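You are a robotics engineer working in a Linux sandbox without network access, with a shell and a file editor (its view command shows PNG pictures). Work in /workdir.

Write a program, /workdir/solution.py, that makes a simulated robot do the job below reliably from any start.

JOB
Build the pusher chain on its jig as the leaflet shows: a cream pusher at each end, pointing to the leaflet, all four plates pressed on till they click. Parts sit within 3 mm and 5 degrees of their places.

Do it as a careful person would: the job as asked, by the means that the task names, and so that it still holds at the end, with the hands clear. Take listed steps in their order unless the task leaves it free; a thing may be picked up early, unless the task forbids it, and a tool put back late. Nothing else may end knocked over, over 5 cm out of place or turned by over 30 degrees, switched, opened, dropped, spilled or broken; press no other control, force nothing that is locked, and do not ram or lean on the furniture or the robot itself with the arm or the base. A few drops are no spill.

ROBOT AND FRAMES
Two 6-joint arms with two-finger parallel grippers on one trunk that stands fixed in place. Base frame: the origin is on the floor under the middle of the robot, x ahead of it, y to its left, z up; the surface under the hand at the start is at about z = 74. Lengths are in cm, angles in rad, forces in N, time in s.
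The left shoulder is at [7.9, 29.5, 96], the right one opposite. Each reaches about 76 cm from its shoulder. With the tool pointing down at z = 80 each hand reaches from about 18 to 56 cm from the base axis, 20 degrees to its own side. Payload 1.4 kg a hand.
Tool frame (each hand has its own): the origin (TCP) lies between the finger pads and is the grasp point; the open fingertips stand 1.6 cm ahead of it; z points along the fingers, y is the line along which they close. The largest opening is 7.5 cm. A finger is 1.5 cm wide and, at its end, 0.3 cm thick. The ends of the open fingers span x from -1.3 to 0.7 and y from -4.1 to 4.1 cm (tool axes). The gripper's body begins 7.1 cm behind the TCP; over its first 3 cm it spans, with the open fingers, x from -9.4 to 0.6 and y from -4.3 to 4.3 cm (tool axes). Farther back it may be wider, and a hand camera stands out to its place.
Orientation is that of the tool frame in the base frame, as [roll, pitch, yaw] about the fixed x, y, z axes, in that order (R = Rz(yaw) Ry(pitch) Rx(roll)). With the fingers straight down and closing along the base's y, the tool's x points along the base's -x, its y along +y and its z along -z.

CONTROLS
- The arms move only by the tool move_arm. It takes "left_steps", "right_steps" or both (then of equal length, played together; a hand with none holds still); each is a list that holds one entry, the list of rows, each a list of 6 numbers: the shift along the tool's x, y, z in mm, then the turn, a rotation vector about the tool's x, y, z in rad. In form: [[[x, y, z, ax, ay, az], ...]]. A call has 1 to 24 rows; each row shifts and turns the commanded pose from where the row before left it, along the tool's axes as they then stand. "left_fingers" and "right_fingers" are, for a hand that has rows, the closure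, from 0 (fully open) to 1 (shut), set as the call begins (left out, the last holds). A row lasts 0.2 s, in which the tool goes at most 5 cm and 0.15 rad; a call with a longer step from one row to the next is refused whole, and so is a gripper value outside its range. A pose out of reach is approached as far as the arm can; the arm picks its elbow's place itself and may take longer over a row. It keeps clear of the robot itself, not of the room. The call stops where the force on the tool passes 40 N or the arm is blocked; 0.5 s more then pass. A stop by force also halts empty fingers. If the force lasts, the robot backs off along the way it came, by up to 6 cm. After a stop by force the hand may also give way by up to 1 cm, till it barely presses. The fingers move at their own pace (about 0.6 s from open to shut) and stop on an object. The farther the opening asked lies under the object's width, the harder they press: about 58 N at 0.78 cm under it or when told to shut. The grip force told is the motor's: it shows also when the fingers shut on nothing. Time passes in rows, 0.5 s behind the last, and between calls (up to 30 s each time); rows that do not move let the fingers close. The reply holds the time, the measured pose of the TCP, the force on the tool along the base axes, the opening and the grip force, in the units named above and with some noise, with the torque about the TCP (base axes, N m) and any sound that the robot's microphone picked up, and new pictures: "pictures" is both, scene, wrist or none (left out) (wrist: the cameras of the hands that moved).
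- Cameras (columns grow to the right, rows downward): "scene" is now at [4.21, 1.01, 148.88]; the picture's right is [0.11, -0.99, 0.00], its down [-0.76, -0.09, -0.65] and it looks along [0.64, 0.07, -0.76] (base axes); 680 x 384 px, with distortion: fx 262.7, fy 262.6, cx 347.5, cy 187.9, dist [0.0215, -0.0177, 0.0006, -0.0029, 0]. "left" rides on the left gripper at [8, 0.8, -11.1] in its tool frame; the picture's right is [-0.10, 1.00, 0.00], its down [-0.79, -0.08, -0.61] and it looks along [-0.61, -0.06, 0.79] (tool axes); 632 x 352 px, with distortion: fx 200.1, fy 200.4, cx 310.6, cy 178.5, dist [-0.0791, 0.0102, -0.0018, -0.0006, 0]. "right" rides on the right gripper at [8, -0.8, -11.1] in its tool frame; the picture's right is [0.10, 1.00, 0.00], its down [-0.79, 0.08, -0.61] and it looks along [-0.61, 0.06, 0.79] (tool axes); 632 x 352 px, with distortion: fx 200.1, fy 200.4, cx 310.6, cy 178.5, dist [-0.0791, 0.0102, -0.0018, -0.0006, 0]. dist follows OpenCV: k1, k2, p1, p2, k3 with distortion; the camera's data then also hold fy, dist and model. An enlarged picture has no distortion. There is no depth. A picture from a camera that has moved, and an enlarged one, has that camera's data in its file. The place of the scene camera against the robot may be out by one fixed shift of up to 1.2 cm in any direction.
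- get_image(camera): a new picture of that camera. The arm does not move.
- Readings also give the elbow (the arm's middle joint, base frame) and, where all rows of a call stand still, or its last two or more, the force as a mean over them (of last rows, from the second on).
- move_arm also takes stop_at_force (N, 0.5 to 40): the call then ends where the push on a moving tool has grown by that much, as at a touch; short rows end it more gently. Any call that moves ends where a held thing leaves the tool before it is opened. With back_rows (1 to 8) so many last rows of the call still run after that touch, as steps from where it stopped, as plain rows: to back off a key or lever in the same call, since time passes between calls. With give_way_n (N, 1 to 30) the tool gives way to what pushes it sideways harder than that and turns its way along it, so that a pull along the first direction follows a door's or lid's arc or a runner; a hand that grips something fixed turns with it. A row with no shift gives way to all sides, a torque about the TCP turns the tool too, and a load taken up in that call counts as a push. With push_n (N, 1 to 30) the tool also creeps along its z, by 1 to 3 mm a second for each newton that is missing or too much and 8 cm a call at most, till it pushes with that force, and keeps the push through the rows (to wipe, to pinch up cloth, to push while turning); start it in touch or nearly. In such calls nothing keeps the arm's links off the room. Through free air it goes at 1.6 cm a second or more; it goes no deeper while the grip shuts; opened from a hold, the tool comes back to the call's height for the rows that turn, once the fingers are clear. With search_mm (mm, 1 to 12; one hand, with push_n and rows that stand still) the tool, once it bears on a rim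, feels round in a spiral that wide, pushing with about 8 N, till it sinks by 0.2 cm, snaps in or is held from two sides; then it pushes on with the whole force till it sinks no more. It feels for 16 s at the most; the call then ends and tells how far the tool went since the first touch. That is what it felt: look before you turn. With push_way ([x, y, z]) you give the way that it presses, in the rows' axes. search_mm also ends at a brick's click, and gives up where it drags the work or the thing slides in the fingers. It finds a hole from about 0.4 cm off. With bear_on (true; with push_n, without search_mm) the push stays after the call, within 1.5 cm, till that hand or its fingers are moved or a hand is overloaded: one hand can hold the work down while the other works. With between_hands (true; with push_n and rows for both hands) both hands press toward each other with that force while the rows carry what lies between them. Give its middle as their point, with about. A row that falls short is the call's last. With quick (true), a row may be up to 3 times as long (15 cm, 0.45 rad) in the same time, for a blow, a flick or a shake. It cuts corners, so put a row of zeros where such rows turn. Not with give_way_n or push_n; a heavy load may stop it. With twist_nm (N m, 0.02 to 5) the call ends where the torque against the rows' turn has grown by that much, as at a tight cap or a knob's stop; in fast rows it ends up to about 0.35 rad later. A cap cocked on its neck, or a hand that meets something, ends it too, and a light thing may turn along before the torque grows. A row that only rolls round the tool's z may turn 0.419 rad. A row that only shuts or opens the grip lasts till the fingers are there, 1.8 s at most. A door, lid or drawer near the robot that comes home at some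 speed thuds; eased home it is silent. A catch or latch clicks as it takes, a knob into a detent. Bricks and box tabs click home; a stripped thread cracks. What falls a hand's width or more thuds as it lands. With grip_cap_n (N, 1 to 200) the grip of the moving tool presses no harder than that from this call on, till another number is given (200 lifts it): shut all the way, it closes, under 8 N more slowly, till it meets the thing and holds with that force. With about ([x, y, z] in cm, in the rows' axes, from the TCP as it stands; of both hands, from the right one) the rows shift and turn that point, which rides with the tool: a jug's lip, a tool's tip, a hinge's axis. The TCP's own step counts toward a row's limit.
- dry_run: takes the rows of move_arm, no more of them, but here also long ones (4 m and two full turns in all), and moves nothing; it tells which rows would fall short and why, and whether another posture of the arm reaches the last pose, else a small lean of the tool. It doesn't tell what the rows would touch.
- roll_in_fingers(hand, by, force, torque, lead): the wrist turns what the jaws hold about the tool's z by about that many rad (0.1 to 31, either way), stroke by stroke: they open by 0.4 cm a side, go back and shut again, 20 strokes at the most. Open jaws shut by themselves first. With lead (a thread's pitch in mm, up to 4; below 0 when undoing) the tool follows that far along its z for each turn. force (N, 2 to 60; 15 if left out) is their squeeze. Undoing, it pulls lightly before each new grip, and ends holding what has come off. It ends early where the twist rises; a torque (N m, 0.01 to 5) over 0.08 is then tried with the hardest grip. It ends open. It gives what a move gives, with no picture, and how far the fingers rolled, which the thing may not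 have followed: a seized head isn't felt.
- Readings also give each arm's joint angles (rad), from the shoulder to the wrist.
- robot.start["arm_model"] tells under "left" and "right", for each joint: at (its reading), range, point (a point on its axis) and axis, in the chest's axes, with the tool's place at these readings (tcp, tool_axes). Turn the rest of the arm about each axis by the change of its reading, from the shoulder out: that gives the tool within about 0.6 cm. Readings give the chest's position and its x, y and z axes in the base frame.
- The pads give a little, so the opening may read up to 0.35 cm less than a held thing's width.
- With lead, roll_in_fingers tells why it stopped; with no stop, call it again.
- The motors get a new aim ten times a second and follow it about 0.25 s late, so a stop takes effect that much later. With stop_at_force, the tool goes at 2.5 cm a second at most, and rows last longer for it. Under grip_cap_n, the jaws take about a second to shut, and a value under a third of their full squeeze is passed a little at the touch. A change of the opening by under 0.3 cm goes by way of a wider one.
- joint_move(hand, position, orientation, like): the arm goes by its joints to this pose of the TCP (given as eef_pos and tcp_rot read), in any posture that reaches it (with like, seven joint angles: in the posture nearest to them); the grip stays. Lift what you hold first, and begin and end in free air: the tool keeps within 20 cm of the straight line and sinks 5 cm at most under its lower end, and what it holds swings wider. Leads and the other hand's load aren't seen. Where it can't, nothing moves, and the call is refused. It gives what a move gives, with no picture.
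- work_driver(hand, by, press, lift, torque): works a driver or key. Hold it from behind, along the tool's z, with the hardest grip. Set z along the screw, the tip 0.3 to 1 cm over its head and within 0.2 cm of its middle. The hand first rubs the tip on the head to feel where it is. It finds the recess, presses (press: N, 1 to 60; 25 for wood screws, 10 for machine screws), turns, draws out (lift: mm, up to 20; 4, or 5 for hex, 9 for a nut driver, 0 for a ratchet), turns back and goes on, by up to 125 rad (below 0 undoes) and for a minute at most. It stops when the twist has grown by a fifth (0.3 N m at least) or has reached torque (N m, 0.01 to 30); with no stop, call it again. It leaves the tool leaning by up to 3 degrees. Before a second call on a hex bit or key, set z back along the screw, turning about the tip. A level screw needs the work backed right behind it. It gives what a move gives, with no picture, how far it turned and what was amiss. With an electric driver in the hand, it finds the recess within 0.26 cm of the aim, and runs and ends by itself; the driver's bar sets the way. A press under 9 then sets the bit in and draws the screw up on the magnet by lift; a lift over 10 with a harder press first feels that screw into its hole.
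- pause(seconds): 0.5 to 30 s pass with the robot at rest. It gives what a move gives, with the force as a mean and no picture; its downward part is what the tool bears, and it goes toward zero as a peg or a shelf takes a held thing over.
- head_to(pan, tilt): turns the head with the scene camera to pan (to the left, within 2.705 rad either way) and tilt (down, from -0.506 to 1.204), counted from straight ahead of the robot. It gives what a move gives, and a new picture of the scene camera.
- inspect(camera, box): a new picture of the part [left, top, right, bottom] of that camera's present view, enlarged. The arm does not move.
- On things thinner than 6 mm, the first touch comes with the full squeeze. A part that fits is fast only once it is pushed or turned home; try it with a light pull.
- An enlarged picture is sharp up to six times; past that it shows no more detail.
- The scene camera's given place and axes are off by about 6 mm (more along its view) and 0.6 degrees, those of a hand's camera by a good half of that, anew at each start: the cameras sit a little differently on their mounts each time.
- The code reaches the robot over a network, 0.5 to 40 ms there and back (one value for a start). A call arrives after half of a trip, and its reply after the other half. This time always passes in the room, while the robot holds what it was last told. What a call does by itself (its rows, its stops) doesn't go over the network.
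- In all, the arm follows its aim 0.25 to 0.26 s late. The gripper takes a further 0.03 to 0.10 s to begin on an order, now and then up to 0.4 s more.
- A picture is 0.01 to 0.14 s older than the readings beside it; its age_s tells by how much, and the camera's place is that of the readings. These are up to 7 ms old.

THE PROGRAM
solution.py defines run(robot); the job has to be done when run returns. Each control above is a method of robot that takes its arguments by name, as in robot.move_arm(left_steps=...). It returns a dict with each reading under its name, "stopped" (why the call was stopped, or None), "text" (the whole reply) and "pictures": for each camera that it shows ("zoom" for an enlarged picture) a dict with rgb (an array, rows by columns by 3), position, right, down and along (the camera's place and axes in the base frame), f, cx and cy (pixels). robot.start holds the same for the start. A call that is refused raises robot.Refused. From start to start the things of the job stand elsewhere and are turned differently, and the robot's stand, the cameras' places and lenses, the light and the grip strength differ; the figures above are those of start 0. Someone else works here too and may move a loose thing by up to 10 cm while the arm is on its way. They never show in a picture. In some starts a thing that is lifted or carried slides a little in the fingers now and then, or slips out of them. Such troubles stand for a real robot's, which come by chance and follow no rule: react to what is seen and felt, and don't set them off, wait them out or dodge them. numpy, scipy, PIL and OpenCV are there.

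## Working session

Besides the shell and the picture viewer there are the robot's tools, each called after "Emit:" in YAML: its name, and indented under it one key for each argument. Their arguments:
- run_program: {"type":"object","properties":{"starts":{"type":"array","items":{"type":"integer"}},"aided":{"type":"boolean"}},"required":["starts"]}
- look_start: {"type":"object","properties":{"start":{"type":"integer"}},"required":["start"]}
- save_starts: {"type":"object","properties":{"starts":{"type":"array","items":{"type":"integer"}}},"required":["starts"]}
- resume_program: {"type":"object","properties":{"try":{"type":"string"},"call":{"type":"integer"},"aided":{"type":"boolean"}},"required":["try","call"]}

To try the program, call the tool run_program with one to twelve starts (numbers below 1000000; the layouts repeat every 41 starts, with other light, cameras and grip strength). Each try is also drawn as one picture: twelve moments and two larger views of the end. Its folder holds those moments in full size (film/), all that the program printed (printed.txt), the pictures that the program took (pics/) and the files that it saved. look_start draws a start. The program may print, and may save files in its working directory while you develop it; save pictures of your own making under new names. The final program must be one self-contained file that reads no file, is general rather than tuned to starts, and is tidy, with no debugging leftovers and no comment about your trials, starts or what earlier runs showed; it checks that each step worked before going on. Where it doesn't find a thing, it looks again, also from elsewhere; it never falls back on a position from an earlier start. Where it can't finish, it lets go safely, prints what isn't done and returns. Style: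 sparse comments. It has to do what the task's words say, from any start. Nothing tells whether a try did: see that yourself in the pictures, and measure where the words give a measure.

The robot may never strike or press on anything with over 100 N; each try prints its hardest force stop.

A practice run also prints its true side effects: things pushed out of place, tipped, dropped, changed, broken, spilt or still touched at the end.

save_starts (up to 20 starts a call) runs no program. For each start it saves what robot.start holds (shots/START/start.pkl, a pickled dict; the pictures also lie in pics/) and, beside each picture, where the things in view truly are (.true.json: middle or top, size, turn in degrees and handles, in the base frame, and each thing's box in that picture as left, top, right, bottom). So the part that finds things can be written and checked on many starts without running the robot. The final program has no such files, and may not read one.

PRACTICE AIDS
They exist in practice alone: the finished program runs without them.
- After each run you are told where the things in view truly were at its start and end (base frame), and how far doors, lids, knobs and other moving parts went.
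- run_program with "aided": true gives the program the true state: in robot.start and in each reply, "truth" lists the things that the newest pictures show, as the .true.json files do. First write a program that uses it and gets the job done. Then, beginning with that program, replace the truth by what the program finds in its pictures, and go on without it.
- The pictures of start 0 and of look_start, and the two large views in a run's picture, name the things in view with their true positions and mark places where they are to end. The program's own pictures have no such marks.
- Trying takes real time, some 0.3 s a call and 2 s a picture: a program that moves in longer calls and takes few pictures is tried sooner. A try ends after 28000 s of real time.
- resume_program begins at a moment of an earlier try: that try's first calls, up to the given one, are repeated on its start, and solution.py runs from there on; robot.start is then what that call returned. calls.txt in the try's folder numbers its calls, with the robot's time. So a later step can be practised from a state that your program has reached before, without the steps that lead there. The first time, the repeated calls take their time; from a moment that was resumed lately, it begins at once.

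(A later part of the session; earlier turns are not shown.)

```bash
cd /workdir; wc -l src/*.py; cat build.py; cat ed.py
```

```text
   98 src/a_geom.py
  134 src/b_shapes.py
   40 src/c_gripper.py
   66 src/c_kin.py
   99 src/c_models.py
  170 src/d_fit.py
   58 src/e_detect.py
   61 src/f_model.py
   72 src/g_terrain.py
  179 src/h_arm.py
   90 src/i_grasp.py
  146 src/j_scene.py
  172 src/k_bench.py
  142 src/l_plan.py
  249 src/m_work.py
   95 src/n_job.py
 1871 total
"""build.py final | build.py exp.py [more.py]: concatenates src/*.py (+ experiment files) into solution.py"""
import sys,glob
out=''.join(open(f).read() for f in sorted(glob.glob('/workdir/src/*.py')))
if sys.argv[1:]==['final']:
    out=''.join(l for l in out.splitlines(True) if '#DBG' not in l)
else:
    out+='\nimport pickle,time\nnp.set_printoptions(precision=3,suppress=True,linewidth=220)\n'+''.join('\n'+open(f).read() for f in sys.argv[1:])
open('/workdir/solution.py','w').write(out);compile(out,'solution.py','exec');print(len(out.splitlines()),'lines')
def sub(f,a,b,n=1):
    s=open('/workdir/src/'+f).read();assert a in s,(f,a);open('/workdir/src/'+f,'w').write(s.replace(a,b) if n==0 else s.replace(a,b,n))
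def between(f,a,b,new):
    s=open('/workdir/src/'+f).read();i=s.index(a);j=s.index(b,i) if b else len(s);open('/workdir/src/'+f,'w').write(s[:i]+new+s[j:])
```

```bash
cd /workdir; cat src/a_geom.py src/b_shapes.py src/c_gripper.py src/c_kin.py src/c_models.py
```

```text
"""Builds the pusher chain on its jig. Lengths are in cm, angles in rad."""
import contextlib
import copy
import functools
import itertools

import cv2
import numpy as np
from scipy.spatial import ConvexHull
from scipy.spatial.transform import Rotation

DEG = np.pi / 180
TABLE = 74.0
UP = np.array([0.0, 0.0, 1.0])
RNG = np.random.default_rng(0)


# ---------------------------------------------------------------- geometry

def rx(a):
    c, s = np.cos(a), np.sin(a)
    return np.array([[1, 0, 0], [0, c, -s], [0, s, c]])


def ry(a):
    c, s = np.cos(a), np.sin(a)
    return np.array([[c, 0, s], [0, 1, 0], [-s, 0, c]])


def rz(a):
    c, s = np.cos(a), np.sin(a)
    return np.array([[c, -s, 0], [s, c, 0], [0, 0, 1]])


def rot(vector):
    return cv2.Rodrigues(np.array(vector, float))[0]


def rotvec(R):
    return Rotation.from_matrix(R).as_rotvec()


def pose(p=(0, 0, 0), R=np.eye(3)):
    X = np.eye(4)
    X[:3, :3], X[:3, 3] = R, p
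    return X


def inv(X):
    return pose(-X[:3, :3].T @ X[:3, 3], X[:3, :3].T)


def apply(X, points):
    return np.asarray(points, float) @ X[:3, :3].T + X[:3, 3]


def unit(v):
    v = np.asarray(v, float)
    return v / np.maximum(np.linalg.norm(v, axis=-1, keepdims=True), 1e-9)


def shifted(X, d):
    return pose(X[:3, 3] + d, X[:3, :3])


def raised(X, height):
    return shifted(X, UP * height)


def moved(X, twist, pivot=None):
    """X shifted by twist[:3] and turned by twist[3:] about the pivot, in world axes."""
    pivot = X[:3, 3] if pivot is None else pivot
    R = rot(twist[3:])
    return pose(pivot + twist[:3] + R @ (X[:3, 3] - pivot), R @ X[:3, :3])


def twist_between(A, B, pivot=None):
    pivot = A[:3, 3] if pivot is None else pivot
    D = B @ inv(A)
    return np.r_[apply(D, pivot) - pivot, rotvec(D[:3, :3])]


def distance(A, B):
    return np.linalg.norm(A[:3, 3] - B[:3, 3])


def tilt_of(X):
    return np.arccos(np.clip(X[2, 2], -1, 1))


def yaw_of(X):
    return np.arctan2(X[1, 0], X[0, 0])


def spread(xy, z, tilt, yaw):
    return np.diag(np.square([xy, xy, z, tilt * DEG, tilt * DEG, yaw * DEG]))


# ---------------------------------------------------------------- shapes

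# An edge is sought as a fall of this mix of red, green and blue from inside to outside.
# ANY and FAINT edges may be of any colour, and FAINT ones may be missing.
ANY, FAINT, WARM, NEUTRAL, BRIGHT, BLUE, DARK = range(7)
CONTRAST = np.array([[0, 0, 0], [0, 0, 0], [1, 0, -1], [1, -1, 0], [.5, .6, .5], [0, -1, 1], [-.5, -.6, -.5]], np.float32)


def rect(x0, x1, y0, y1):
    return np.array([[x0, y0], [x1, y0], [x1, y1], [x0, y1]], float)


def circle(x, y, r, n=24):
    a = np.arange(n) * 2 * np.pi / n
    return np.c_[x + r * np.cos(a), y + r * np.sin(a)]


def stadium(half, r, n=12):
    a = np.linspace(-np.pi / 2, np.pi / 2, n + 1)
    end = np.c_[half + r * np.cos(a), r * np.sin(a)]
    return np.r_[end, -end]


def lift_to(outline, z):
    return np.c_[outline, np.full(len(outline), z)]


class Solid:
    """A convex body."""

    def __init__(self, points):
        self.points = np.array(points, float)
        self.planes = np.unique(ConvexHull(self.points).equations.round(6), axis=0)
        self.middle = (self.points.min(0) + self.points.max(0)) / 2
        self.radius = np.linalg.norm(self.points - self.middle, axis=1).max()

    def gap(self, points):
        """A lower bound of each point's distance, negative inside."""
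        return (points @ self.planes[:, :3].T + self.planes[:, 3]).max(-1)

    def hides(self, points, eye, grow):
        rays = eye - points
        along = np.clip(((self.middle - points) * rays).sum(1) / (rays * rays).sum(1), 0, 1)
        near = np.linalg.norm(points + along[:, None] * rays - self.middle, axis=1) < self.radius + 2 * abs(grow)
        hidden = np.zeros(len(points), bool)
        if near.any():
            start = points[near] @ self.planes[:, :3].T + self.planes[:, 3] - grow
            rate = rays[near] @ self.planes[:, :3].T
            rate[np.abs(rate) < 1e-9] = 1e-9
            t = -start / rate
            hidden[near] = np.where(rate < 0, t, 0).max(1).clip(0) < np.where(rate > 0, t, 1).min(1).clip(max=1)
        return hidden


def prism(outline, z0, z1):
    return Solid(np.r_[lift_to(outline, z0), lift_to(outline, z1)])


class Shape:
    """Convex bodies, with the edges that a camera can see of them."""

    def __init__(self, step):
        self.step, self.solids, self.rounds = step, [], []
        self.edges = np.zeros((0, 11))

    def body(self, outline, z0, z1):
        self.solids.append(prism(outline, z0, z1))

    def line(self, points, inward, contrast, rim=False, step=None):
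        """Edge points along a polyline; a rim counts only where the body ends in the picture."""
        points = np.array(points, float)
        run = np.r_[0, np.linalg.norm(np.diff(points, axis=0), axis=1).cumsum()]
        n = max(2, round(run[-1] / (step or self.step)))
        s = (np.arange(n) + 0.5) * run[-1] / n
        at = np.stack([np.interp(s, run, c) for c in points.T], 1)
        tangent = unit(np.diff(points, axis=0))[np.searchsorted(run, s) - 1]
        self.edges = np.r_[self.edges, np.c_[at, tangent, inward(tangent), np.full(n, contrast), np.full(n, rim)]]

    def loop(self, outline, z, contrast, hole=False, rim=False, step=None):
        closed = lift_to(np.r_[outline, outline[:1]], z)
        runs = [closed[i:i + 2] for i in range(4)] if len(outline) == 4 else [closed]
        for run in runs:
            if len(run) == 2:
                run = run + np.outer([1, -1], unit(run[1] - run[0])) * 0.12
            self.line(run, lambda t: np.cross(UP, t) * (-1 if hole else 1), contrast, rim, step)

    def foot(self, outline, z, contrast, step=None):
        closed = lift_to(np.r_[outline, outline[:1]], z)
        self.line(closed, lambda t: np.cross(UP, t) * 0.05 + UP, contrast, step=step)

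    def round(self, x, y, r0, r1, z0, z1, contrast):
        self.rounds.append((x, y, r0, r1, z0, z1, contrast))

    def add(self, other, X, thin=1):
        """Takes in another shape that stands upright at the pose X."""
        self.solids += [Solid(apply(X, solid.points)) for solid in other.solids]
        e, R = other.edges[::thin], X[:3, :3]
        self.edges = np.r_[self.edges, np.c_[apply(X, e[:, :3]), e[:, 3:6] @ R.T, e[:, 6:9] @ R.T, e[:, 9:]]]
        for x, y, r0, r1, z0, z1, contrast in other.rounds:
            self.round(*apply(X, (x, y, 0))[:2], r0, r1, z0 + X[2, 3], z1 + X[2, 3], contrast)

    def visible(self, eye):
        """Rows of point, tangent, inward direction and contrast, seen from the eye."""
        rows = [self.edges]
        for x, y, r0, r1, z0, z1, contrast in self.rounds:
            ahead = np.r_[eye[:2] - (x, y), 0]
            cosine = r0 / max(np.linalg.norm(ahead), r0)
            if cosine > 0.3:
                continue
            n = max(2, round((z1 - z0) / self.step))
            k = (np.arange(n)[:, None] + 0.5) / n
            for side in (1, -1):
                out = unit(ahead) * cosine + side * np.cross(UP, unit(ahead)) * np.sqrt(1 - cosine ** 2)
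                a, b = (x, y, z0) + out * r0, (x, y, z1) + out * r1
                rows.append(np.c_[a + k * (b - a), np.tile(np.r_[unit(b - a), -out, contrast, 0], (n, 1))])
        rows = np.concatenate(rows)
        rows = rows[(rows[:, 10] == 0) | (((eye - rows[:, :3]) * rows[:, 6:9]).sum(1) > 0)]
        return rows[~self.hides(rows[:, :3], eye, -0.012)]

    def hides(self, points, eye, grow):
        hidden = np.zeros(len(points), bool)
        for solid in self.solids:
            hidden |= solid.hides(points, eye, grow)
        return hidden

    def gap(self, points, within=2.0):
        least = np.full(len(points), within)
        for solid in self.solids:
            near = np.linalg.norm(points - solid.middle, axis=1) < solid.radius + within
            if near.any():
                least[near] = np.minimum(least[near], solid.gap(points[near]))
        return least


TIP = 1.6
TIP_FRONT, TIP_BACK = 0.69, -0.49


def finger_section(z, gap):
    """Inner and outer y and the back edge's x of a finger at z along the tool."""
    outer = np.interp(-z, [-TIP, 1.17, 6.0], [0.265, 0.75, 2.75])
    return gap / 2 + 0.018 * (TIP - z), gap / 2 + outer, TIP_BACK - 0.82 * (TIP - z)


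@functools.cache
def gripper(gap):
    """The gripper in its tool frame, with the finger edges that its own camera sees."""
    shape = Shape(0.15)
    for s in (1, -1):
        def corner(z, outer, back):
            section = finger_section(z, gap)
            return np.array([section[2] if back else TIP_FRONT, s * section[outer], z])

        for ends in ((TIP, -1.17), (-1.17, -6.0), (-6.0, -7.5)):
            shape.solids.append(Solid([corner(*key) for key in itertools.product(ends, (0, 1), (0, 1))]))
        pad = np.array([0, -0.02 * s, 0])
        for a, b, inward in ((corner(1.2, 1, 0), corner(-0.75, 1, 0), (0, -s, 0)),
                             (corner(-1.55, 1, 0), corner(-3.6, 1, 0), (0, -s, 0)),
                             (corner(1.3, 0, 1) + pad, corner(-2, 0, 1), (0, s, 0)),
                             (corner(TIP, 0, 1) + (0.2, 0, 0), corner(TIP, 0, 0) - (0.25, 0, 0), (0, s, 0))):
            shape.line([a, b], lambda t: 0 * t + inward, DARK)
        end = [[TIP_FRONT, s * (gap / 2 + y), TIP] for y in (0.1, 0.16)]
        shape.line(end, lambda t: 0 * t + (-1, 0, -1), DARK, step=0.01)
    shape.solids.append(prism(rect(-9.4, 0.8, -4.4, 4.4), -15, -7.1))
    return shape


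def own_fingers(gap):
    """The gripper's edges alone, so that no finger hides them."""
    shape = Shape(0.15)
    shape.edges = gripper(gap).edges
    return shape




# ---------------------------------------------------------------- the arms' kinematics

SIDES = {"left": -1.0, "right": 1.0}
LOWEST = np.array([-2.5, -1.5, 0.43, -1.53, 0.1, -2.05])
HIGHEST = np.array([3.0, 2.05, 3.0, 1.53, 3.05, 2.05])
HAND = np.array([4.4, 0, 16.63])
DOWN = np.diag([-1.0, 1.0, -1.0])


def shoulder(side):
    return np.array([6.0, -30 * SIDES[side], 96.0])


def chain(side, q):
    """The tool's pose, and a point and the direction of each joint's axis."""
    s = SIDES[side]
    R, p, points, axes = np.eye(3), shoulder(side), [], []
    for offset, axis, turn, angle in (((0, 0, 0), (0, 0, s), rz, s * q[0]), ((2, 0, 0), (0, 1, 0), ry, q[1]),
                                      ((0, 0, 26.4), (0, 1, 0), ry, q[2]), ((-6, 0, 24.5), (0, 1, 0), ry, q[3]),
                                      ((0, 0, 7.4), (s, 0, 0), rx, s * (q[4] - np.pi / 2)),
                                      ((0, 0, 0), (0, 0, s), rz, s * q[5])):
        p = p + R @ offset
        points.append(p)
        axes.append(R @ axis)
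        R = R @ turn(angle)
    return pose(p + R @ HAND, R), np.array(points), np.array(axes)


def forward(side, q):
    return chain(side, q)[0]


def joints_for(side, X):
    """Joint angles for one pose or a stack of poses; a pose too far away gives a negative elbow."""
    s, R = SIDES[side], X[..., :3, :3]
    wrist = X[..., :3, 3] - R @ HAND - shoulder(side)
    yaw = np.arctan2(wrist[..., 1], wrist[..., 0])
    ahead = np.cos(yaw)[..., None] * R[..., 0, :] + np.sin(yaw)[..., None] * R[..., 1, :]
    aside = np.cos(yaw)[..., None] * R[..., 1, :] - np.sin(yaw)[..., None] * R[..., 0, :]
    pitch = np.arctan2(ahead[..., 2], R[..., 2, 2]) % (2 * np.pi)
    out = np.hypot(wrist[..., 0], wrist[..., 1]) - 2 - 7.4 * np.sin(pitch)
    high = wrist[..., 2] - 7.4 * np.cos(pitch)
    upper, lower, crank = 26.4, np.hypot(24.5, 6), np.arctan2(6, 24.5)
    cosine = (out ** 2 + high ** 2 - upper ** 2 - lower ** 2) / (2 * upper * lower)
    bend = np.arccos(np.clip(cosine, -1, 1))
    lean = np.arctan2(out, high) - np.arctan2(lower * np.sin(bend), upper + lower * np.cos(bend))
    return np.stack([s * yaw, lean, bend + crank - np.sqrt(2 * np.maximum(cosine - 1, 0)), pitch - lean - bend - crank,
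                     np.pi / 2 - s * np.arcsin(np.clip(aside[..., 2], -1, 1)),
                     s * np.arctan2(aside[..., 0], aside[..., 1])], -1)


def leeway(q):
    return np.minimum(q - LOWEST, HIGHEST - q).min(-1)


def tool(yaw, pitch=0.0, roll=0.0):
    """Fingers down; at yaw 0 the camera is on the robot's side, and a negative pitch points them outward."""
    return rz(yaw) @ rx(roll) @ DOWN @ ry(pitch)


def mount(side):
    k = -SIDES[side]
    axes = [[-0.0972 * k, -0.788, -0.608], [0.995, -0.0775 * k, -0.0585 * k], [0, -0.611, 0.792]]
    return pose([8.04, 0.82 * k, -11.1], Rotation.from_matrix(axes).as_matrix())


# ---------------------------------------------------------------- the jig and the parts
# Jig frame: origin on the table amid the four pockets, x toward the fixed pin, y toward the leaflet.
# Part frame: origin amid the underside, x along the link, a pusher's bar along y.

PITCH, HALF, PLATE, RADIUS = 3.6, 1.8, 0.3, 0.9
POCKETS = (-10.8, -3.6, 3.6, 10.8)
FIXED_PIN = 16.2
FLOOR, FRAME = 1.2, 1.455
SHOULDER, PIN_TOP, INNER_TOP, BAR_TOP = 2.15, 2.81, 1.79, 1.28
BASE, RACK = (-16.249, 19.846, -4.182, 6.645), (-14.229, 17.828, -18.542, -9.064)
RIBS = (-12.5, -8.7, -4.5, -0.7, 3.5, 7.3, 11.4, 15.3)


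def add_pin(shape, x, z=0.0, edges=True):
    shape.body(circle(x, 0, 0.39, 12), z + PLATE, z + SHOULDER)
    shape.body(circle(x, 0, 0.248, 10), z + SHOULDER, z + 2.52)
    if edges:
        shape.round(x, 0, 0.39, 0.39, z + 0.4, z + SHOULDER - 0.05, ANY)
        shape.round(x, 0, 0.248, 0.248, z + SHOULDER + 0.03, z + 2.42, ANY)
        shape.round(x, 0, 0.248, 0.133, z + 2.42, z + PIN_TOP, ANY)
        shape.loop(circle(x, 0, 0.39), z + SHOULDER, ANY, step=0.12)
        shape.loop(circle(x, 0, 0.133), z + PIN_TOP, ANY, step=0.09)
        shape.loop(circle(x, 0, 0.393), z + PLATE, ANY, step=0.12)


def fixture_shape():
    shape = Shape(0.3)
    shape.body(rect(*BASE), 0, FLOOR)
    shape.loop(rect(*BASE), FLOOR, NEUTRAL, rim=True, step=1.0)
    shape.body(rect(-13.2, 16.8, 4.8, 5.8), FLOOR, 3.6)
    walls = [-14.258, *(x + s * 2.743 for x in POCKETS for s in (-1, 1)), 17.85]
    for a, b in zip(walls[::2], walls[1::2]):
        shape.body(rect(a, b, -0.931, 0.931), FLOOR, FRAME)
    shape.body(rect(walls[0], walls[-1], 0.931, 1.743), FLOOR, FRAME)
    shape.body(rect(walls[0], walls[-1], -1.743, -0.931), FLOOR, FRAME)
    shape.loop(rect(walls[0], walls[-1], -1.743, 1.743), FRAME, WARM, rim=True)
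    for x in POCKETS:
        shape.loop(rect(x - 2.743, x + 2.743, -0.931, 0.931), FRAME, WARM, hole=True, rim=True, step=0.15)
    add_pin(shape, FIXED_PIN, FLOOR, edges=False)
    shape.loop(rect(-3.779, 7.374, -3.775, -2.21), 1.236, BRIGHT)
    for x, y in itertools.product((-15.275, 18.876), (-3.192, 5.713)):
        shape.loop(circle(x, y, 0.55), 1.261, BRIGHT, step=0.2)
    shape.body(rect(*RACK), 0, 0.557)
    shape.loop(rect(*RACK), 0.557, WARM, rim=True, step=0.6)
    shape.foot(rect(*RACK), 0, WARM)
    for x in (-13.084, 16.651):
        shape.loop(circle(x, -10.233, 0.55), 0.618, ANY, step=0.3)
    for x in RIBS:
        shape.body(rect(x, x + 0.8, -17.65, -14.15), 0.557, 1.6)
    for x in (-3.6, 4.4):
        shape.body(rect(x, x + 2.75, -10.65, -9.9), 0.557, 1.9)
    return shape


def plate_shape(holes=True):
    shape = Shape(0.15)
    shape.body(stadium(HALF, RADIUS, 6), 0, PLATE)
    shape.loop(stadium(HALF, RADIUS), PLATE, ANY)
    shape.foot(stadium(HALF, RADIUS), 0, FAINT, step=0.25)
    for x in (-HALF, HALF) if holes else ():
        shape.loop(circle(x, 0, 0.25), PLATE, ANY, hole=True, step=0.1)
    return shape


def pin_link_shape():
    shape = plate_shape(holes=False)
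    for x in (-HALF, HALF):
        add_pin(shape, x)
    return shape


def inner_link_shape():
    shape = Shape(0.15)
    shape.body(stadium(HALF, RADIUS, 6), 0, PLATE)
    shape.body(stadium(HALF, RADIUS, 6), INNER_TOP - PLATE, INNER_TOP)
    shape.loop(stadium(HALF, RADIUS), INNER_TOP, ANY)
    shape.foot(stadium(HALF, RADIUS), 0, BLUE)
    for x in (-HALF, HALF):
        shape.loop(circle(x, 0, 0.405), INNER_TOP, BRIGHT, hole=True, step=0.1)
        shape.body(circle(x, 0, 0.86, 12), PLATE, INNER_TOP - PLATE)
        shape.round(x, 0, 0.86, 0.86, 0.35, INNER_TOP - 0.35, BLUE)
    return shape


def pusher_shape():
    shape = plate_shape()
    shape.body(rect(-0.6, 0.6, -0.7, 6.51), PLATE, BAR_TOP)
    shape.body(rect(-0.7, 0.7, 0.5, 2.9), 0, PLATE)
    shape.loop(rect(-0.6, 0.6, -0.7, 6.51), BAR_TOP, BRIGHT, step=0.2)
    for y in (0.097, 2.209):
        shape.loop(circle(0, y, 0.3), BAR_TOP, ANY, step=0.12)
    return shape


FIXTURE = fixture_shape()
PIN, INNER, PLAIN, PUSHER = "pin link", "inner link", "plain plate", "pusher plate"
SHAPES = {PIN: pin_link_shape(), INNER: inner_link_shape(), PLAIN: plate_shape(), PUSHER: pusher_shape()}
```

```bash
cd /workdir; cat src/d_fit.py src/e_detect.py src/f_model.py src/g_terrain.py
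```

```text
# ---------------------------------------------------------------- fitting shapes to pictures

class View:
    """A picture with its camera's pose X; blockers are (shape, pose) pairs that ride with the camera."""

    def __init__(self, picture, X=None):
        self.rgb = picture["rgb"]
        self.image = cv2.GaussianBlur(self.rgb.astype(np.float32), (0, 0), 0.7)
        self.size = np.array(self.rgb.shape[1::-1])
        self.focal = np.array([picture["f"], picture.get("fy", picture["f"])])
        self.centre = np.array([picture["cx"], picture["cy"]]) - 0.5
        self.dist = np.array(picture.get("dist", np.zeros(5)), float)
        axes = Rotation.from_matrix(np.c_[picture["right"], picture["down"], picture["along"]]).as_matrix()
        self.told = pose(picture["position"], axes)
        self.X = self.told if X is None else X
        self.blockers = []

    def project(self, points):
        c = apply(inv(self.X), np.atleast_2d(points))
        x, y = (c[:, :2] / np.maximum(c[:, 2:], 1e-3)).T
        k1, k2, p1, p2, k3 = self.dist
        r2 = np.minimum(x * x + y * y, 6.0)
        radial = 1 + r2 * (k1 + r2 * (k2 + r2 * k3))
        u = x * radial + 2 * p1 * x * y + p2 * (r2 + 2 * x * x)
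        v = y * radial + 2 * p2 * x * y + p1 * (r2 + 2 * y * y)
        return np.c_[u, v] * self.focal + self.centre

    def on_plane(self, pixels, z):
        K = np.array([[self.focal[0], 0, self.centre[0]], [0, self.focal[1], self.centre[1]], [0, 0, 1]])
        flat = cv2.undistortPoints(np.array(pixels, float).reshape(-1, 1, 2), K, self.dist).reshape(-1, 2)
        rays = np.c_[flat, np.ones(len(flat))] @ self.X[:3, :3].T
        return self.X[:3, 3] + rays * (z - self.X[2, 3]) / np.minimum(rays[:, 2:], -0.05)

    def scale(self, point):
        return self.focal[0] / max(apply(inv(self.X), point)[2], 1.0)

    def shows(self, points, others=(), border=3):
        uv = self.project(points)
        seen = ((uv > border) & (uv < self.size - 1 - border)).all(1)
        for shape, X in [*others, *((s, self.X @ B) for s, B in self.blockers)]:
            back = inv(X)
            seen[seen] = ~shape.hides(apply(back, points[seen]), apply(back, self.X[:3, 3]), 0.05)
        return seen

    def sample(self, uv):
        uv = uv.astype(np.float32)
        return cv2.remap(self.image, uv[..., 0], uv[..., 1], cv2.INTER_LINEAR, borderMode=cv2.BORDER_REPLICATE)


class Probe:
    """Edge strength across a shape's projected edges, and how each edge moves with the shape's pose."""

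    def __init__(self, view, shape, X, pivot, reach, others):
        rows = shape.visible(apply(inv(X), view.X[:3, 3]))
        self.total = len(rows)
        self.rows = rows = rows[view.shows(apply(X, rows[:, :3]), others)]
        self.reach, self.count = reach, len(rows)
        self.points = points = apply(X, rows[:, :3])
        if not self.count:
            return
        self.uv = uv = view.project(points)
        slope = np.stack([view.project(points + d * 1e-3) - uv for d in np.eye(3)], 2) / 1e-3
        tangent = unit(np.einsum("nij,nj->ni", slope, rows[:, 3:6] @ X[:3, :3].T))
        inward = np.einsum("nij,nj->ni", slope, rows[:, 6:9] @ X[:3, :3].T)
        normal = tangent[:, ::-1] * (1, -1)
        self.normal = normal = normal * np.where((normal * inward).sum(1) > 0, -1, 1)[:, None]
        shift = np.einsum("ni,nij->nj", normal, slope)
        self.J = np.c_[shift, np.cross(points - pivot, shift)]
        grid = uv[:, None] + np.arange(-reach - 1, reach + 2)[None, :, None] * normal[:, None]
        before, after = view.sample(grid - tangent[:, None]), view.sample(grid + tangent[:, None])
        colour = (before + after + view.sample(grid)) / 3
        fall = colour[:, :-2] - colour[:, 2:]
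        mix = CONTRAST[rows[:, 9].astype(int)]
        free = (rows[:, 9] <= FAINT)[:, None]
        across = np.where(free, np.linalg.norm(fall, axis=2), np.einsum("nsc,nc->ns", fall, mix).clip(0))
        lengthwise = np.linalg.norm(after - before, axis=2)[:, 1:-1]
        self.rise = across / np.sqrt(colour[:, 1:-1].mean(2) / 100 + 0.15)
        self.strength = self.rise ** 2 / (self.rise ** 2 + 10.0 ** 2)
        self.strength *= across ** 2 / (across ** 2 + 2 * lengthwise ** 2 + 1e-3)

    def peaks(self, most=4):
        """Offsets in pixels and strengths of the best edges across each point."""
        left, mid, right = self.rise[:, :-2], self.rise[:, 1:-1], self.rise[:, 2:]
        worth = np.where((mid >= left) & (mid > right), self.strength[:, 1:-1] * (1 + mid / 300), 0)
        offset = np.arange(1 - self.reach, self.reach) + 0.5 * (left - right) / np.minimum(left - 2 * mid + right, -1e-6)
        best = np.argsort(-worth, axis=1)[:, :most]
        return np.take_along_axis(offset, best, 1), np.take_along_axis(worth, best, 1).clip(max=1)


class Fit:
    """A pose, with the share of its edges that is in view; score tells how well those match, ends how well the crosswise ones do."""

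    def __init__(self, X, score=0.0, ends=0.0, count=0, info=np.zeros((6, 6)), share=0.0):
        self.X, self.score, self.ends, self.count, self.info, self.share = X, score, ends, count, info, share


def search(probes, mean, cov):
    """The twist that lays most edge points on edges, by ever narrower random sampling."""
    prior, centre, width = np.linalg.inv(cov), mean, cov
    for blur in (3.0, 2.0, 1.5, 1.0, 0.7):
        tries = np.r_[[centre], RNG.multivariate_normal(centre, width, 500, method="eigh")]
        worth = -0.01 * np.einsum("ki,ij,kj->k", tries - mean, prior, tries - mean) / 6
        for p in probes:
            keep = slice(None, None, 1 + p.count // 200)
            sigma = blur * max(1, p.reach / 16)
            table = cv2.GaussianBlur(p.strength[keep].astype(np.float32), (0, 1), sigma, sigmaY=0.01) * np.sqrt(sigma)
            at = np.rint(tries @ p.J[keep].T).astype(int) + p.reach
            inside = (at >= 0) & (at <= 2 * p.reach)
            worth += (table[np.arange(len(table)), at.clip(0, 2 * p.reach)] * inside).mean(1) / len(probes)
        elite = tries[np.argsort(-worth)[:25]]
        centre, width = elite[0], np.cov(elite.T) + cov * 2e-3
    return centre


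def settle(probes, mean, cov, start, widths):
    """Robust least squares on the nearest edges; the last unknowns are each picture's edge bloom."""
    n = len(probes)
    J = np.concatenate([np.c_[p.J, np.tile(np.eye(n)[i], (p.count, 1))] for i, p in enumerate(probes)])
    offset, worth = (np.concatenate(a) for a in zip(*(p.peaks() for p in probes)))
    prior = np.eye(6 + n) / 0.3 ** 2
    prior[:6, :6] = np.linalg.inv(cov)
    mean, x = np.r_[mean, np.zeros(n)], np.r_[start, np.zeros(n)]
    for width in widths:
        miss = offset - (J @ x)[:, None]
        pull = worth ** 2 * np.exp(-0.5 * (miss / width) ** 2)
        total = pull.sum(1) + 1e-9
        weight = total / (total + 0.15) / max(1.2, width) ** 2
        data = J.T @ (J * weight[:, None])
        x = x + np.linalg.solve(data + prior, J.T @ (weight * (pull * miss).sum(1) / total) + prior @ (mean - x))
    support = (worth * np.exp(-0.5 * ((offset - (J @ x)[:, None]) / 0.9) ** 2)).max(1)
    bloom = data[6:, 6:] + prior[6:, 6:]
    return x[:6], data[:6, :6] - data[:6, 6:] @ np.linalg.solve(bloom, data[6:, :6]), support


def fit(shape, X, views, cov, others=(), pivot=None, rounds=2, reach=1.0):
    """The pose near X (within cov, about the pivot) at which the shape matches the views."""
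    pivot = X[:3, 3] if pivot is None else pivot
    now, width = X, cov * reach ** 2
    for turn in range(rounds + 2):
        wide = turn < rounds
        here = apply(now @ inv(X), pivot)
        extent = np.linalg.norm(apply(now, shape.edges[:, :3]) - here, axis=1).mean()
        slack = np.sqrt(np.diag(width)[:3].max() + np.diag(width)[3:].max() * extent ** 2)
        probes = [Probe(v, shape, now, here, int(np.clip(2.2 * slack * v.scale(here), 5, 48)) if wide else 5, others)
                  for v in views]
        total = sum(p.total for p in probes)
        probes = [p for p in probes if p.count >= 8]
        if not probes:
            return Fit(X)
        mean = twist_between(now, X, here)
        if wide:
            guess = search(probes, np.zeros(6), width)
            step, info, support = settle(probes, mean, cov, guess, (2.5, 2, 1.5, 1.5))
            width = width * 0.15
        else:
            step, info, support = settle(probes, mean, cov, np.zeros(6), (1.5, 1, 0.8, 0.6, 0.6, 0.6))
        now = moved(now, step, here)
    rows = np.concatenate([p.rows for p in probes])
    due, crosswise = np.where(rows[:, 9] == FAINT, support, 1), np.abs(rows[:, 3]) < 0.75
    ends = (support[crosswise].sum() + 1) / (due[crosswise].sum() + 1)
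    return Fit(now, support.sum() / (due.sum() + 1e-9), ends, len(support), info, len(support) / total)


def best_fit(tries, good, *args, **options):
    """The best of several fits, which seek near and far by turns, or the first good one."""
    best = fit(*args, **options, reach=0.3)
    for reach in itertools.islice(itertools.cycle((1.0, 0.6, 1.3)), tries):
        if best.score < good:
            best = max(best, fit(*args, **options, reach=reach), key=lambda f: f.score)
    return best


# ---------------------------------------------------------------- finding things

BINS = 12
LEVEL = [(0, 0)]
LEANS = {PIN: LEVEL, INNER: LEVEL,
         PLAIN: LEVEL + [(r, 0) for r in (-50, -38, -22, 22, 38, 50)] + [(0, p) for p in (-35, -18, 18, 35)],
         PUSHER: LEVEL + [(-20, 0), (20, 0), (0, -20), (0, 20)]}
COUNT = {PUSHER: 2, INNER: 4, PIN: 4, PLAIN: 2}


def direction_maps(view, box, z, cell):
    """For each direction, how clearly an edge crosses each cell of the box on the plane at z."""
    x, y = np.meshgrid(np.arange(box[0], box[1], cell / 2), np.arange(box[2], box[3], cell / 2), indexing="ij")
    uv = view.project(np.c_[x.ravel(), y.ravel(), np.full(x.size, z)]).reshape(*x.shape, 2)
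    plan = view.sample(uv)
    dx, dy = cv2.Sobel(plan, -1, 0, 1) / 4, cv2.Sobel(plan, -1, 1, 0) / 4
    along, cross = (dx * dx - dy * dy).sum(2), 2 * (dx * dy).sum(2)
    power = np.hypot(along, cross) / (plan.mean(2) / 100 + 0.15)
    strength = power / (power + 16.0 ** 2) * ((uv > 2) & (uv < view.size - 3)).all(2)
    angle = np.arctan2(cross, along) / 2
    maps = []
    for k in range(BINS):
        layer = cv2.dilate((strength * np.cos(angle - k * np.pi / BINS) ** 8).astype(np.float32), np.ones((3, 3)))
        maps.append(cv2.GaussianBlur(layer, (0, 0), 1.0)[::2, ::2])
    return np.array(maps)


def sweep(view, maps, box, z, cell, shape, stances, most):
    """The best (score, pose) pairs of sliding the shape, in each stance, over the direction maps."""
    middle = np.array([box[0] + box[1], box[2] + box[3], 2 * z]) / 2
    eye, pad = view.X[:3, 3] - middle, int(1.3 * np.abs(shape.edges[:, :3]).max() / cell) + 25
    rows, columns = maps.shape[1:]
    padded = np.pad(maps, ((0, 0), (pad, pad), (pad, pad)))
    best, which = np.zeros((rows, columns), np.float32), np.zeros((rows, columns), int)
    for i, X in enumerate(stances):
        if unit(eye) @ X[:3, 2] < 0.22:
            continue
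        edges = shape.visible(apply(inv(X), eye))
        edges = edges[edges[:, 9] != FAINT][::1 + len(edges) // 80]
        ends = [apply(X, edges[:, :3] + edges[:, 3:6] * d) for d in (0, 0.01)]
        a, b = (p[:, :2] + (p[:, :2] - eye[:2]) * p[:, 2:] / (eye[2] - p[:, 2:]) for p in ends)
        bins = np.rint((np.arctan2(*(b - a).T[::-1]) / np.pi + 0.5) * BINS).astype(int) % BINS
        total = np.zeros_like(best)
        for k, (r, c) in zip(bins, (np.rint(a / cell).astype(int) + pad).clip(0, 2 * pad)):
            total += padded[k, r:r + rows, c:c + columns]
        total /= len(bins)
        which[total > best] = i
        best = np.maximum(best, total)
    peaks = np.argwhere(best == cv2.dilate(best, np.ones((7, 7))))
    peaks = peaks[np.argsort(-best[tuple(peaks.T)])[:most]]
    return [(best[r, c], shifted(stances[which[r, c]], (box[0] + r * cell, box[2] + c * cell, z))) for r, c in peaks]


def stances_of(kind):
    turns = np.arange(0, 360 if kind == PUSHER else 180, 9) * DEG
    return [pose(R=rz(yaw) @ ry(pitch * DEG) @ rx(roll * DEG)) for yaw in turns for roll, pitch in LEANS[kind]]


# ---------------------------------------------------------------- where a hand truly is

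BACKLASH = np.array([0.14, 0.026, 0, 0, 0.058, 0.043]) * DEG
VIEW_NOISE = spread(0.09, 0.1, 0.17, 0.08)


class Calibration:
    """Joint offsets, sag, base shift and camera mount of one arm, learnt from pictures of known things."""

    def __init__(self, side):
        self.side, self.mount = side, mount(side)
        offsets = [(0, 0.2), (-0.12, 0.15), (1.0, 0.65), (0.33, 2.3), (0, 1.15), (0, 2.3)]
        sags = [(0.24, 0.09), (-0.58, 0.06), (1.26, 0.45), (1.0, 0.25)]
        angles = offsets + sags + [(0, 0.15), (-0.9, 0.3), (0, 0.45), (0, 0.21), (0, 0.18), (0, 0.2)]
        lengths = [(0, 1.25), (0, 0.55), (-0.08, 0.12), (0, 0.14), (0, 0.25), (0, 0.5)]
        self.values, sigma = np.r_[np.array(angles) * DEG, lengths].T
        self.cov = np.diag(sigma ** 2)

    def base(self, values):
        return moved(np.eye(4), np.r_[values[16:19], values[10:13]], shoulder(self.side))

    def hand(self, q, play=0.0, values=None):
        values = self.values if values is None else values
        X, points, axes = chain(self.side, q)
        weight = points[[4, 4, 4, 4]] + np.outer([0, 0, 1, 1], X[:3, 3] - points[4]) * 0.4
        lever = (np.cross(UP, weight - points[1:5]) * axes[1:5]).sum(1) / 10
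        return self.base(values) @ forward(self.side, q + values[:6] + np.r_[0, values[6:10] * lever, 0] - BACKLASH * play)

    def lens(self, values=None):
        values = self.values if values is None else values
        return self.mount @ pose(values[19:22], rot(values[13:16]))

    def joints(self, X):
        wanted = joints_for(self.side, inv(self.base(self.values)) @ X)
        q = wanted - self.values[:6]
        for _ in range(2):
            q = q + wanted - joints_for(self.side, inv(self.base(self.values)) @ self.hand(q))
        return q

    def rough_joints(self, poses):
        return joints_for(self.side, inv(self.base(self.values)) @ poses) - self.values[:6]

    def slopes(self, camera, pivot):
        """How the camera's pose, a function of the values, moves about the pivot with each of them."""
        now = camera(self.values)
        return np.array([twist_between(now, camera(self.values + d), pivot) for d in np.eye(22) * 1e-4]).T / 1e-4

    def learn(self, shape, X, view, camera, pivot, noise, least, others=()):
        A = self.slopes(camera, pivot)
        cov = A @ self.cov @ A.T * 2 + noise
        found = best_fit(4, least + 0.2, shape, X, [view], cov, others, pivot, rounds=3)
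        miss = twist_between(X, found.X, pivot)
        print("learn", self.side, round(found.score, 2), found.count, miss, miss @ np.linalg.solve(cov, miss))  #DBG
        if found.score < least or found.count < 40 or miss @ np.linalg.solve(cov, miss) > 40:
            return False
        soften = np.linalg.inv(np.eye(6) + found.info @ noise)
        self.cov = np.linalg.inv(np.linalg.inv(self.cov) + A.T @ soften @ found.info @ A)
        self.values = self.values - self.cov @ A.T @ soften @ (found.info + np.linalg.inv(cov)) @ miss
        return True


# ---------------------------------------------------------------- heights over the table

CELL, CORNER, CELLS = 0.1, np.array([5.0, -70.0]), np.array([850, 1400])
TRUNK = prism(rect(0, 16.3, -42, 42), 0, 86.5)


class Terrain:
    """The height of the highest thing over each cell of the table."""

    def __init__(self, heights, things=()):
        self.heights, self.grown = heights.copy(), {}
        for shape, X in things:
            for solid in shape.solids:
                self.stamp(solid, X)

    def stamp(self, solid, X):
        corners = apply(X, solid.points)[:, :2]
        low, high = self.cells(corners.min(0)), self.cells(corners.max(0)) + 1
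        x, y = np.meshgrid(*(CORNER[i] + np.arange(low[i], high[i]) * CELL for i in (0, 1)), indexing="ij")
        planes = solid.planes @ inv(X)
        lean = np.where(np.abs(planes[:, 2]) < 1e-6, 1e-6, planes[:, 2])
        z = -(x[..., None] * planes[:, 0] + y[..., None] * planes[:, 1] + planes[:, 3]) / lean
        top, bottom = z[..., lean > 0].min(2), z[..., lean < 0].max(2)
        patch = self.heights[low[0]:high[0], low[1]:high[1]]
        patch[top >= bottom] = np.maximum(patch, top)[top >= bottom]

    @staticmethod
    def cells(points):
        return np.rint((points[..., :2] - CORNER) / CELL).astype(int).clip(0, CELLS - 1)

    def under(self, points, grow=0.0):
        """The highest height within grow of each point; the lowest for a negative grow."""
        if grow not in self.grown:
            size = 2 * round(abs(grow) / CELL) + 1
            kernel = cv2.getStructuringElement(cv2.MORPH_ELLIPSE if size < 22 else cv2.MORPH_RECT, (size, size))
            self.grown[grow] = (cv2.dilate if grow > 0 else cv2.erode)(self.heights, kernel)
        at = self.cells(points)
        return self.grown[grow][at[..., 0], at[..., 1]]

    def depth(self, poses, points, grow):
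        """How far the points, riding on each of the poses, reach into the terrain."""
        world = points @ poses[..., :3, :3].swapaxes(-1, -2) + poses[..., None, :3, 3]
        return (self.under(world, grow) - world[..., 2]).max(-1)


@functools.cache
def finger_points(gap):
    points = []
    for z in np.r_[np.arange(TIP, -2.7, -0.3), np.arange(-3.2, -7.2, -0.6)]:
        inner, outer, back = finger_section(z, gap)
        across = np.linspace(back, TIP_FRONT, int((TIP_FRONT - back) / 0.5) + 2 if z > -3 else 2)
        points += [(x, outer, z) for x in across] + [(x, inner, z) for x in (across if z == TIP else across[[0, -1]])]
    return np.r_[points, np.multiply(points, (1, -1, 1))]


BULK = np.array([*itertools.product(np.linspace(-9.4, 0.8, 7), np.linspace(-4.4, 4.4, 7), [-7.1]),
                 *((x, y, z) for x, z in ((9, -10.4), (7.1, -11.8), (10.45, -12.3), (8.55, -13.7)) for y in (-2.3, 0, 2.3)),
                 *itertools.product((-9.4, -4.4, 1.0, 4.0), (-5.0, 0, 5.0), (-11.0, -16.0, -22.0))])


@functools.cache
def surface_points(kind):
    """Points along the edges of a part's bodies."""
    points = []
    for solid in SHAPES[kind].solids:
        for ring in np.split(solid.points, 2):
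            closed = np.r_[ring, ring[:1]]
            run = np.r_[0, np.linalg.norm(np.diff(closed, axis=0), axis=1).cumsum()]
            points.append(np.stack([np.interp(np.arange(0, run[-1], 0.45), run, c) for c in closed.T], 1))
    return np.concatenate(points)
```

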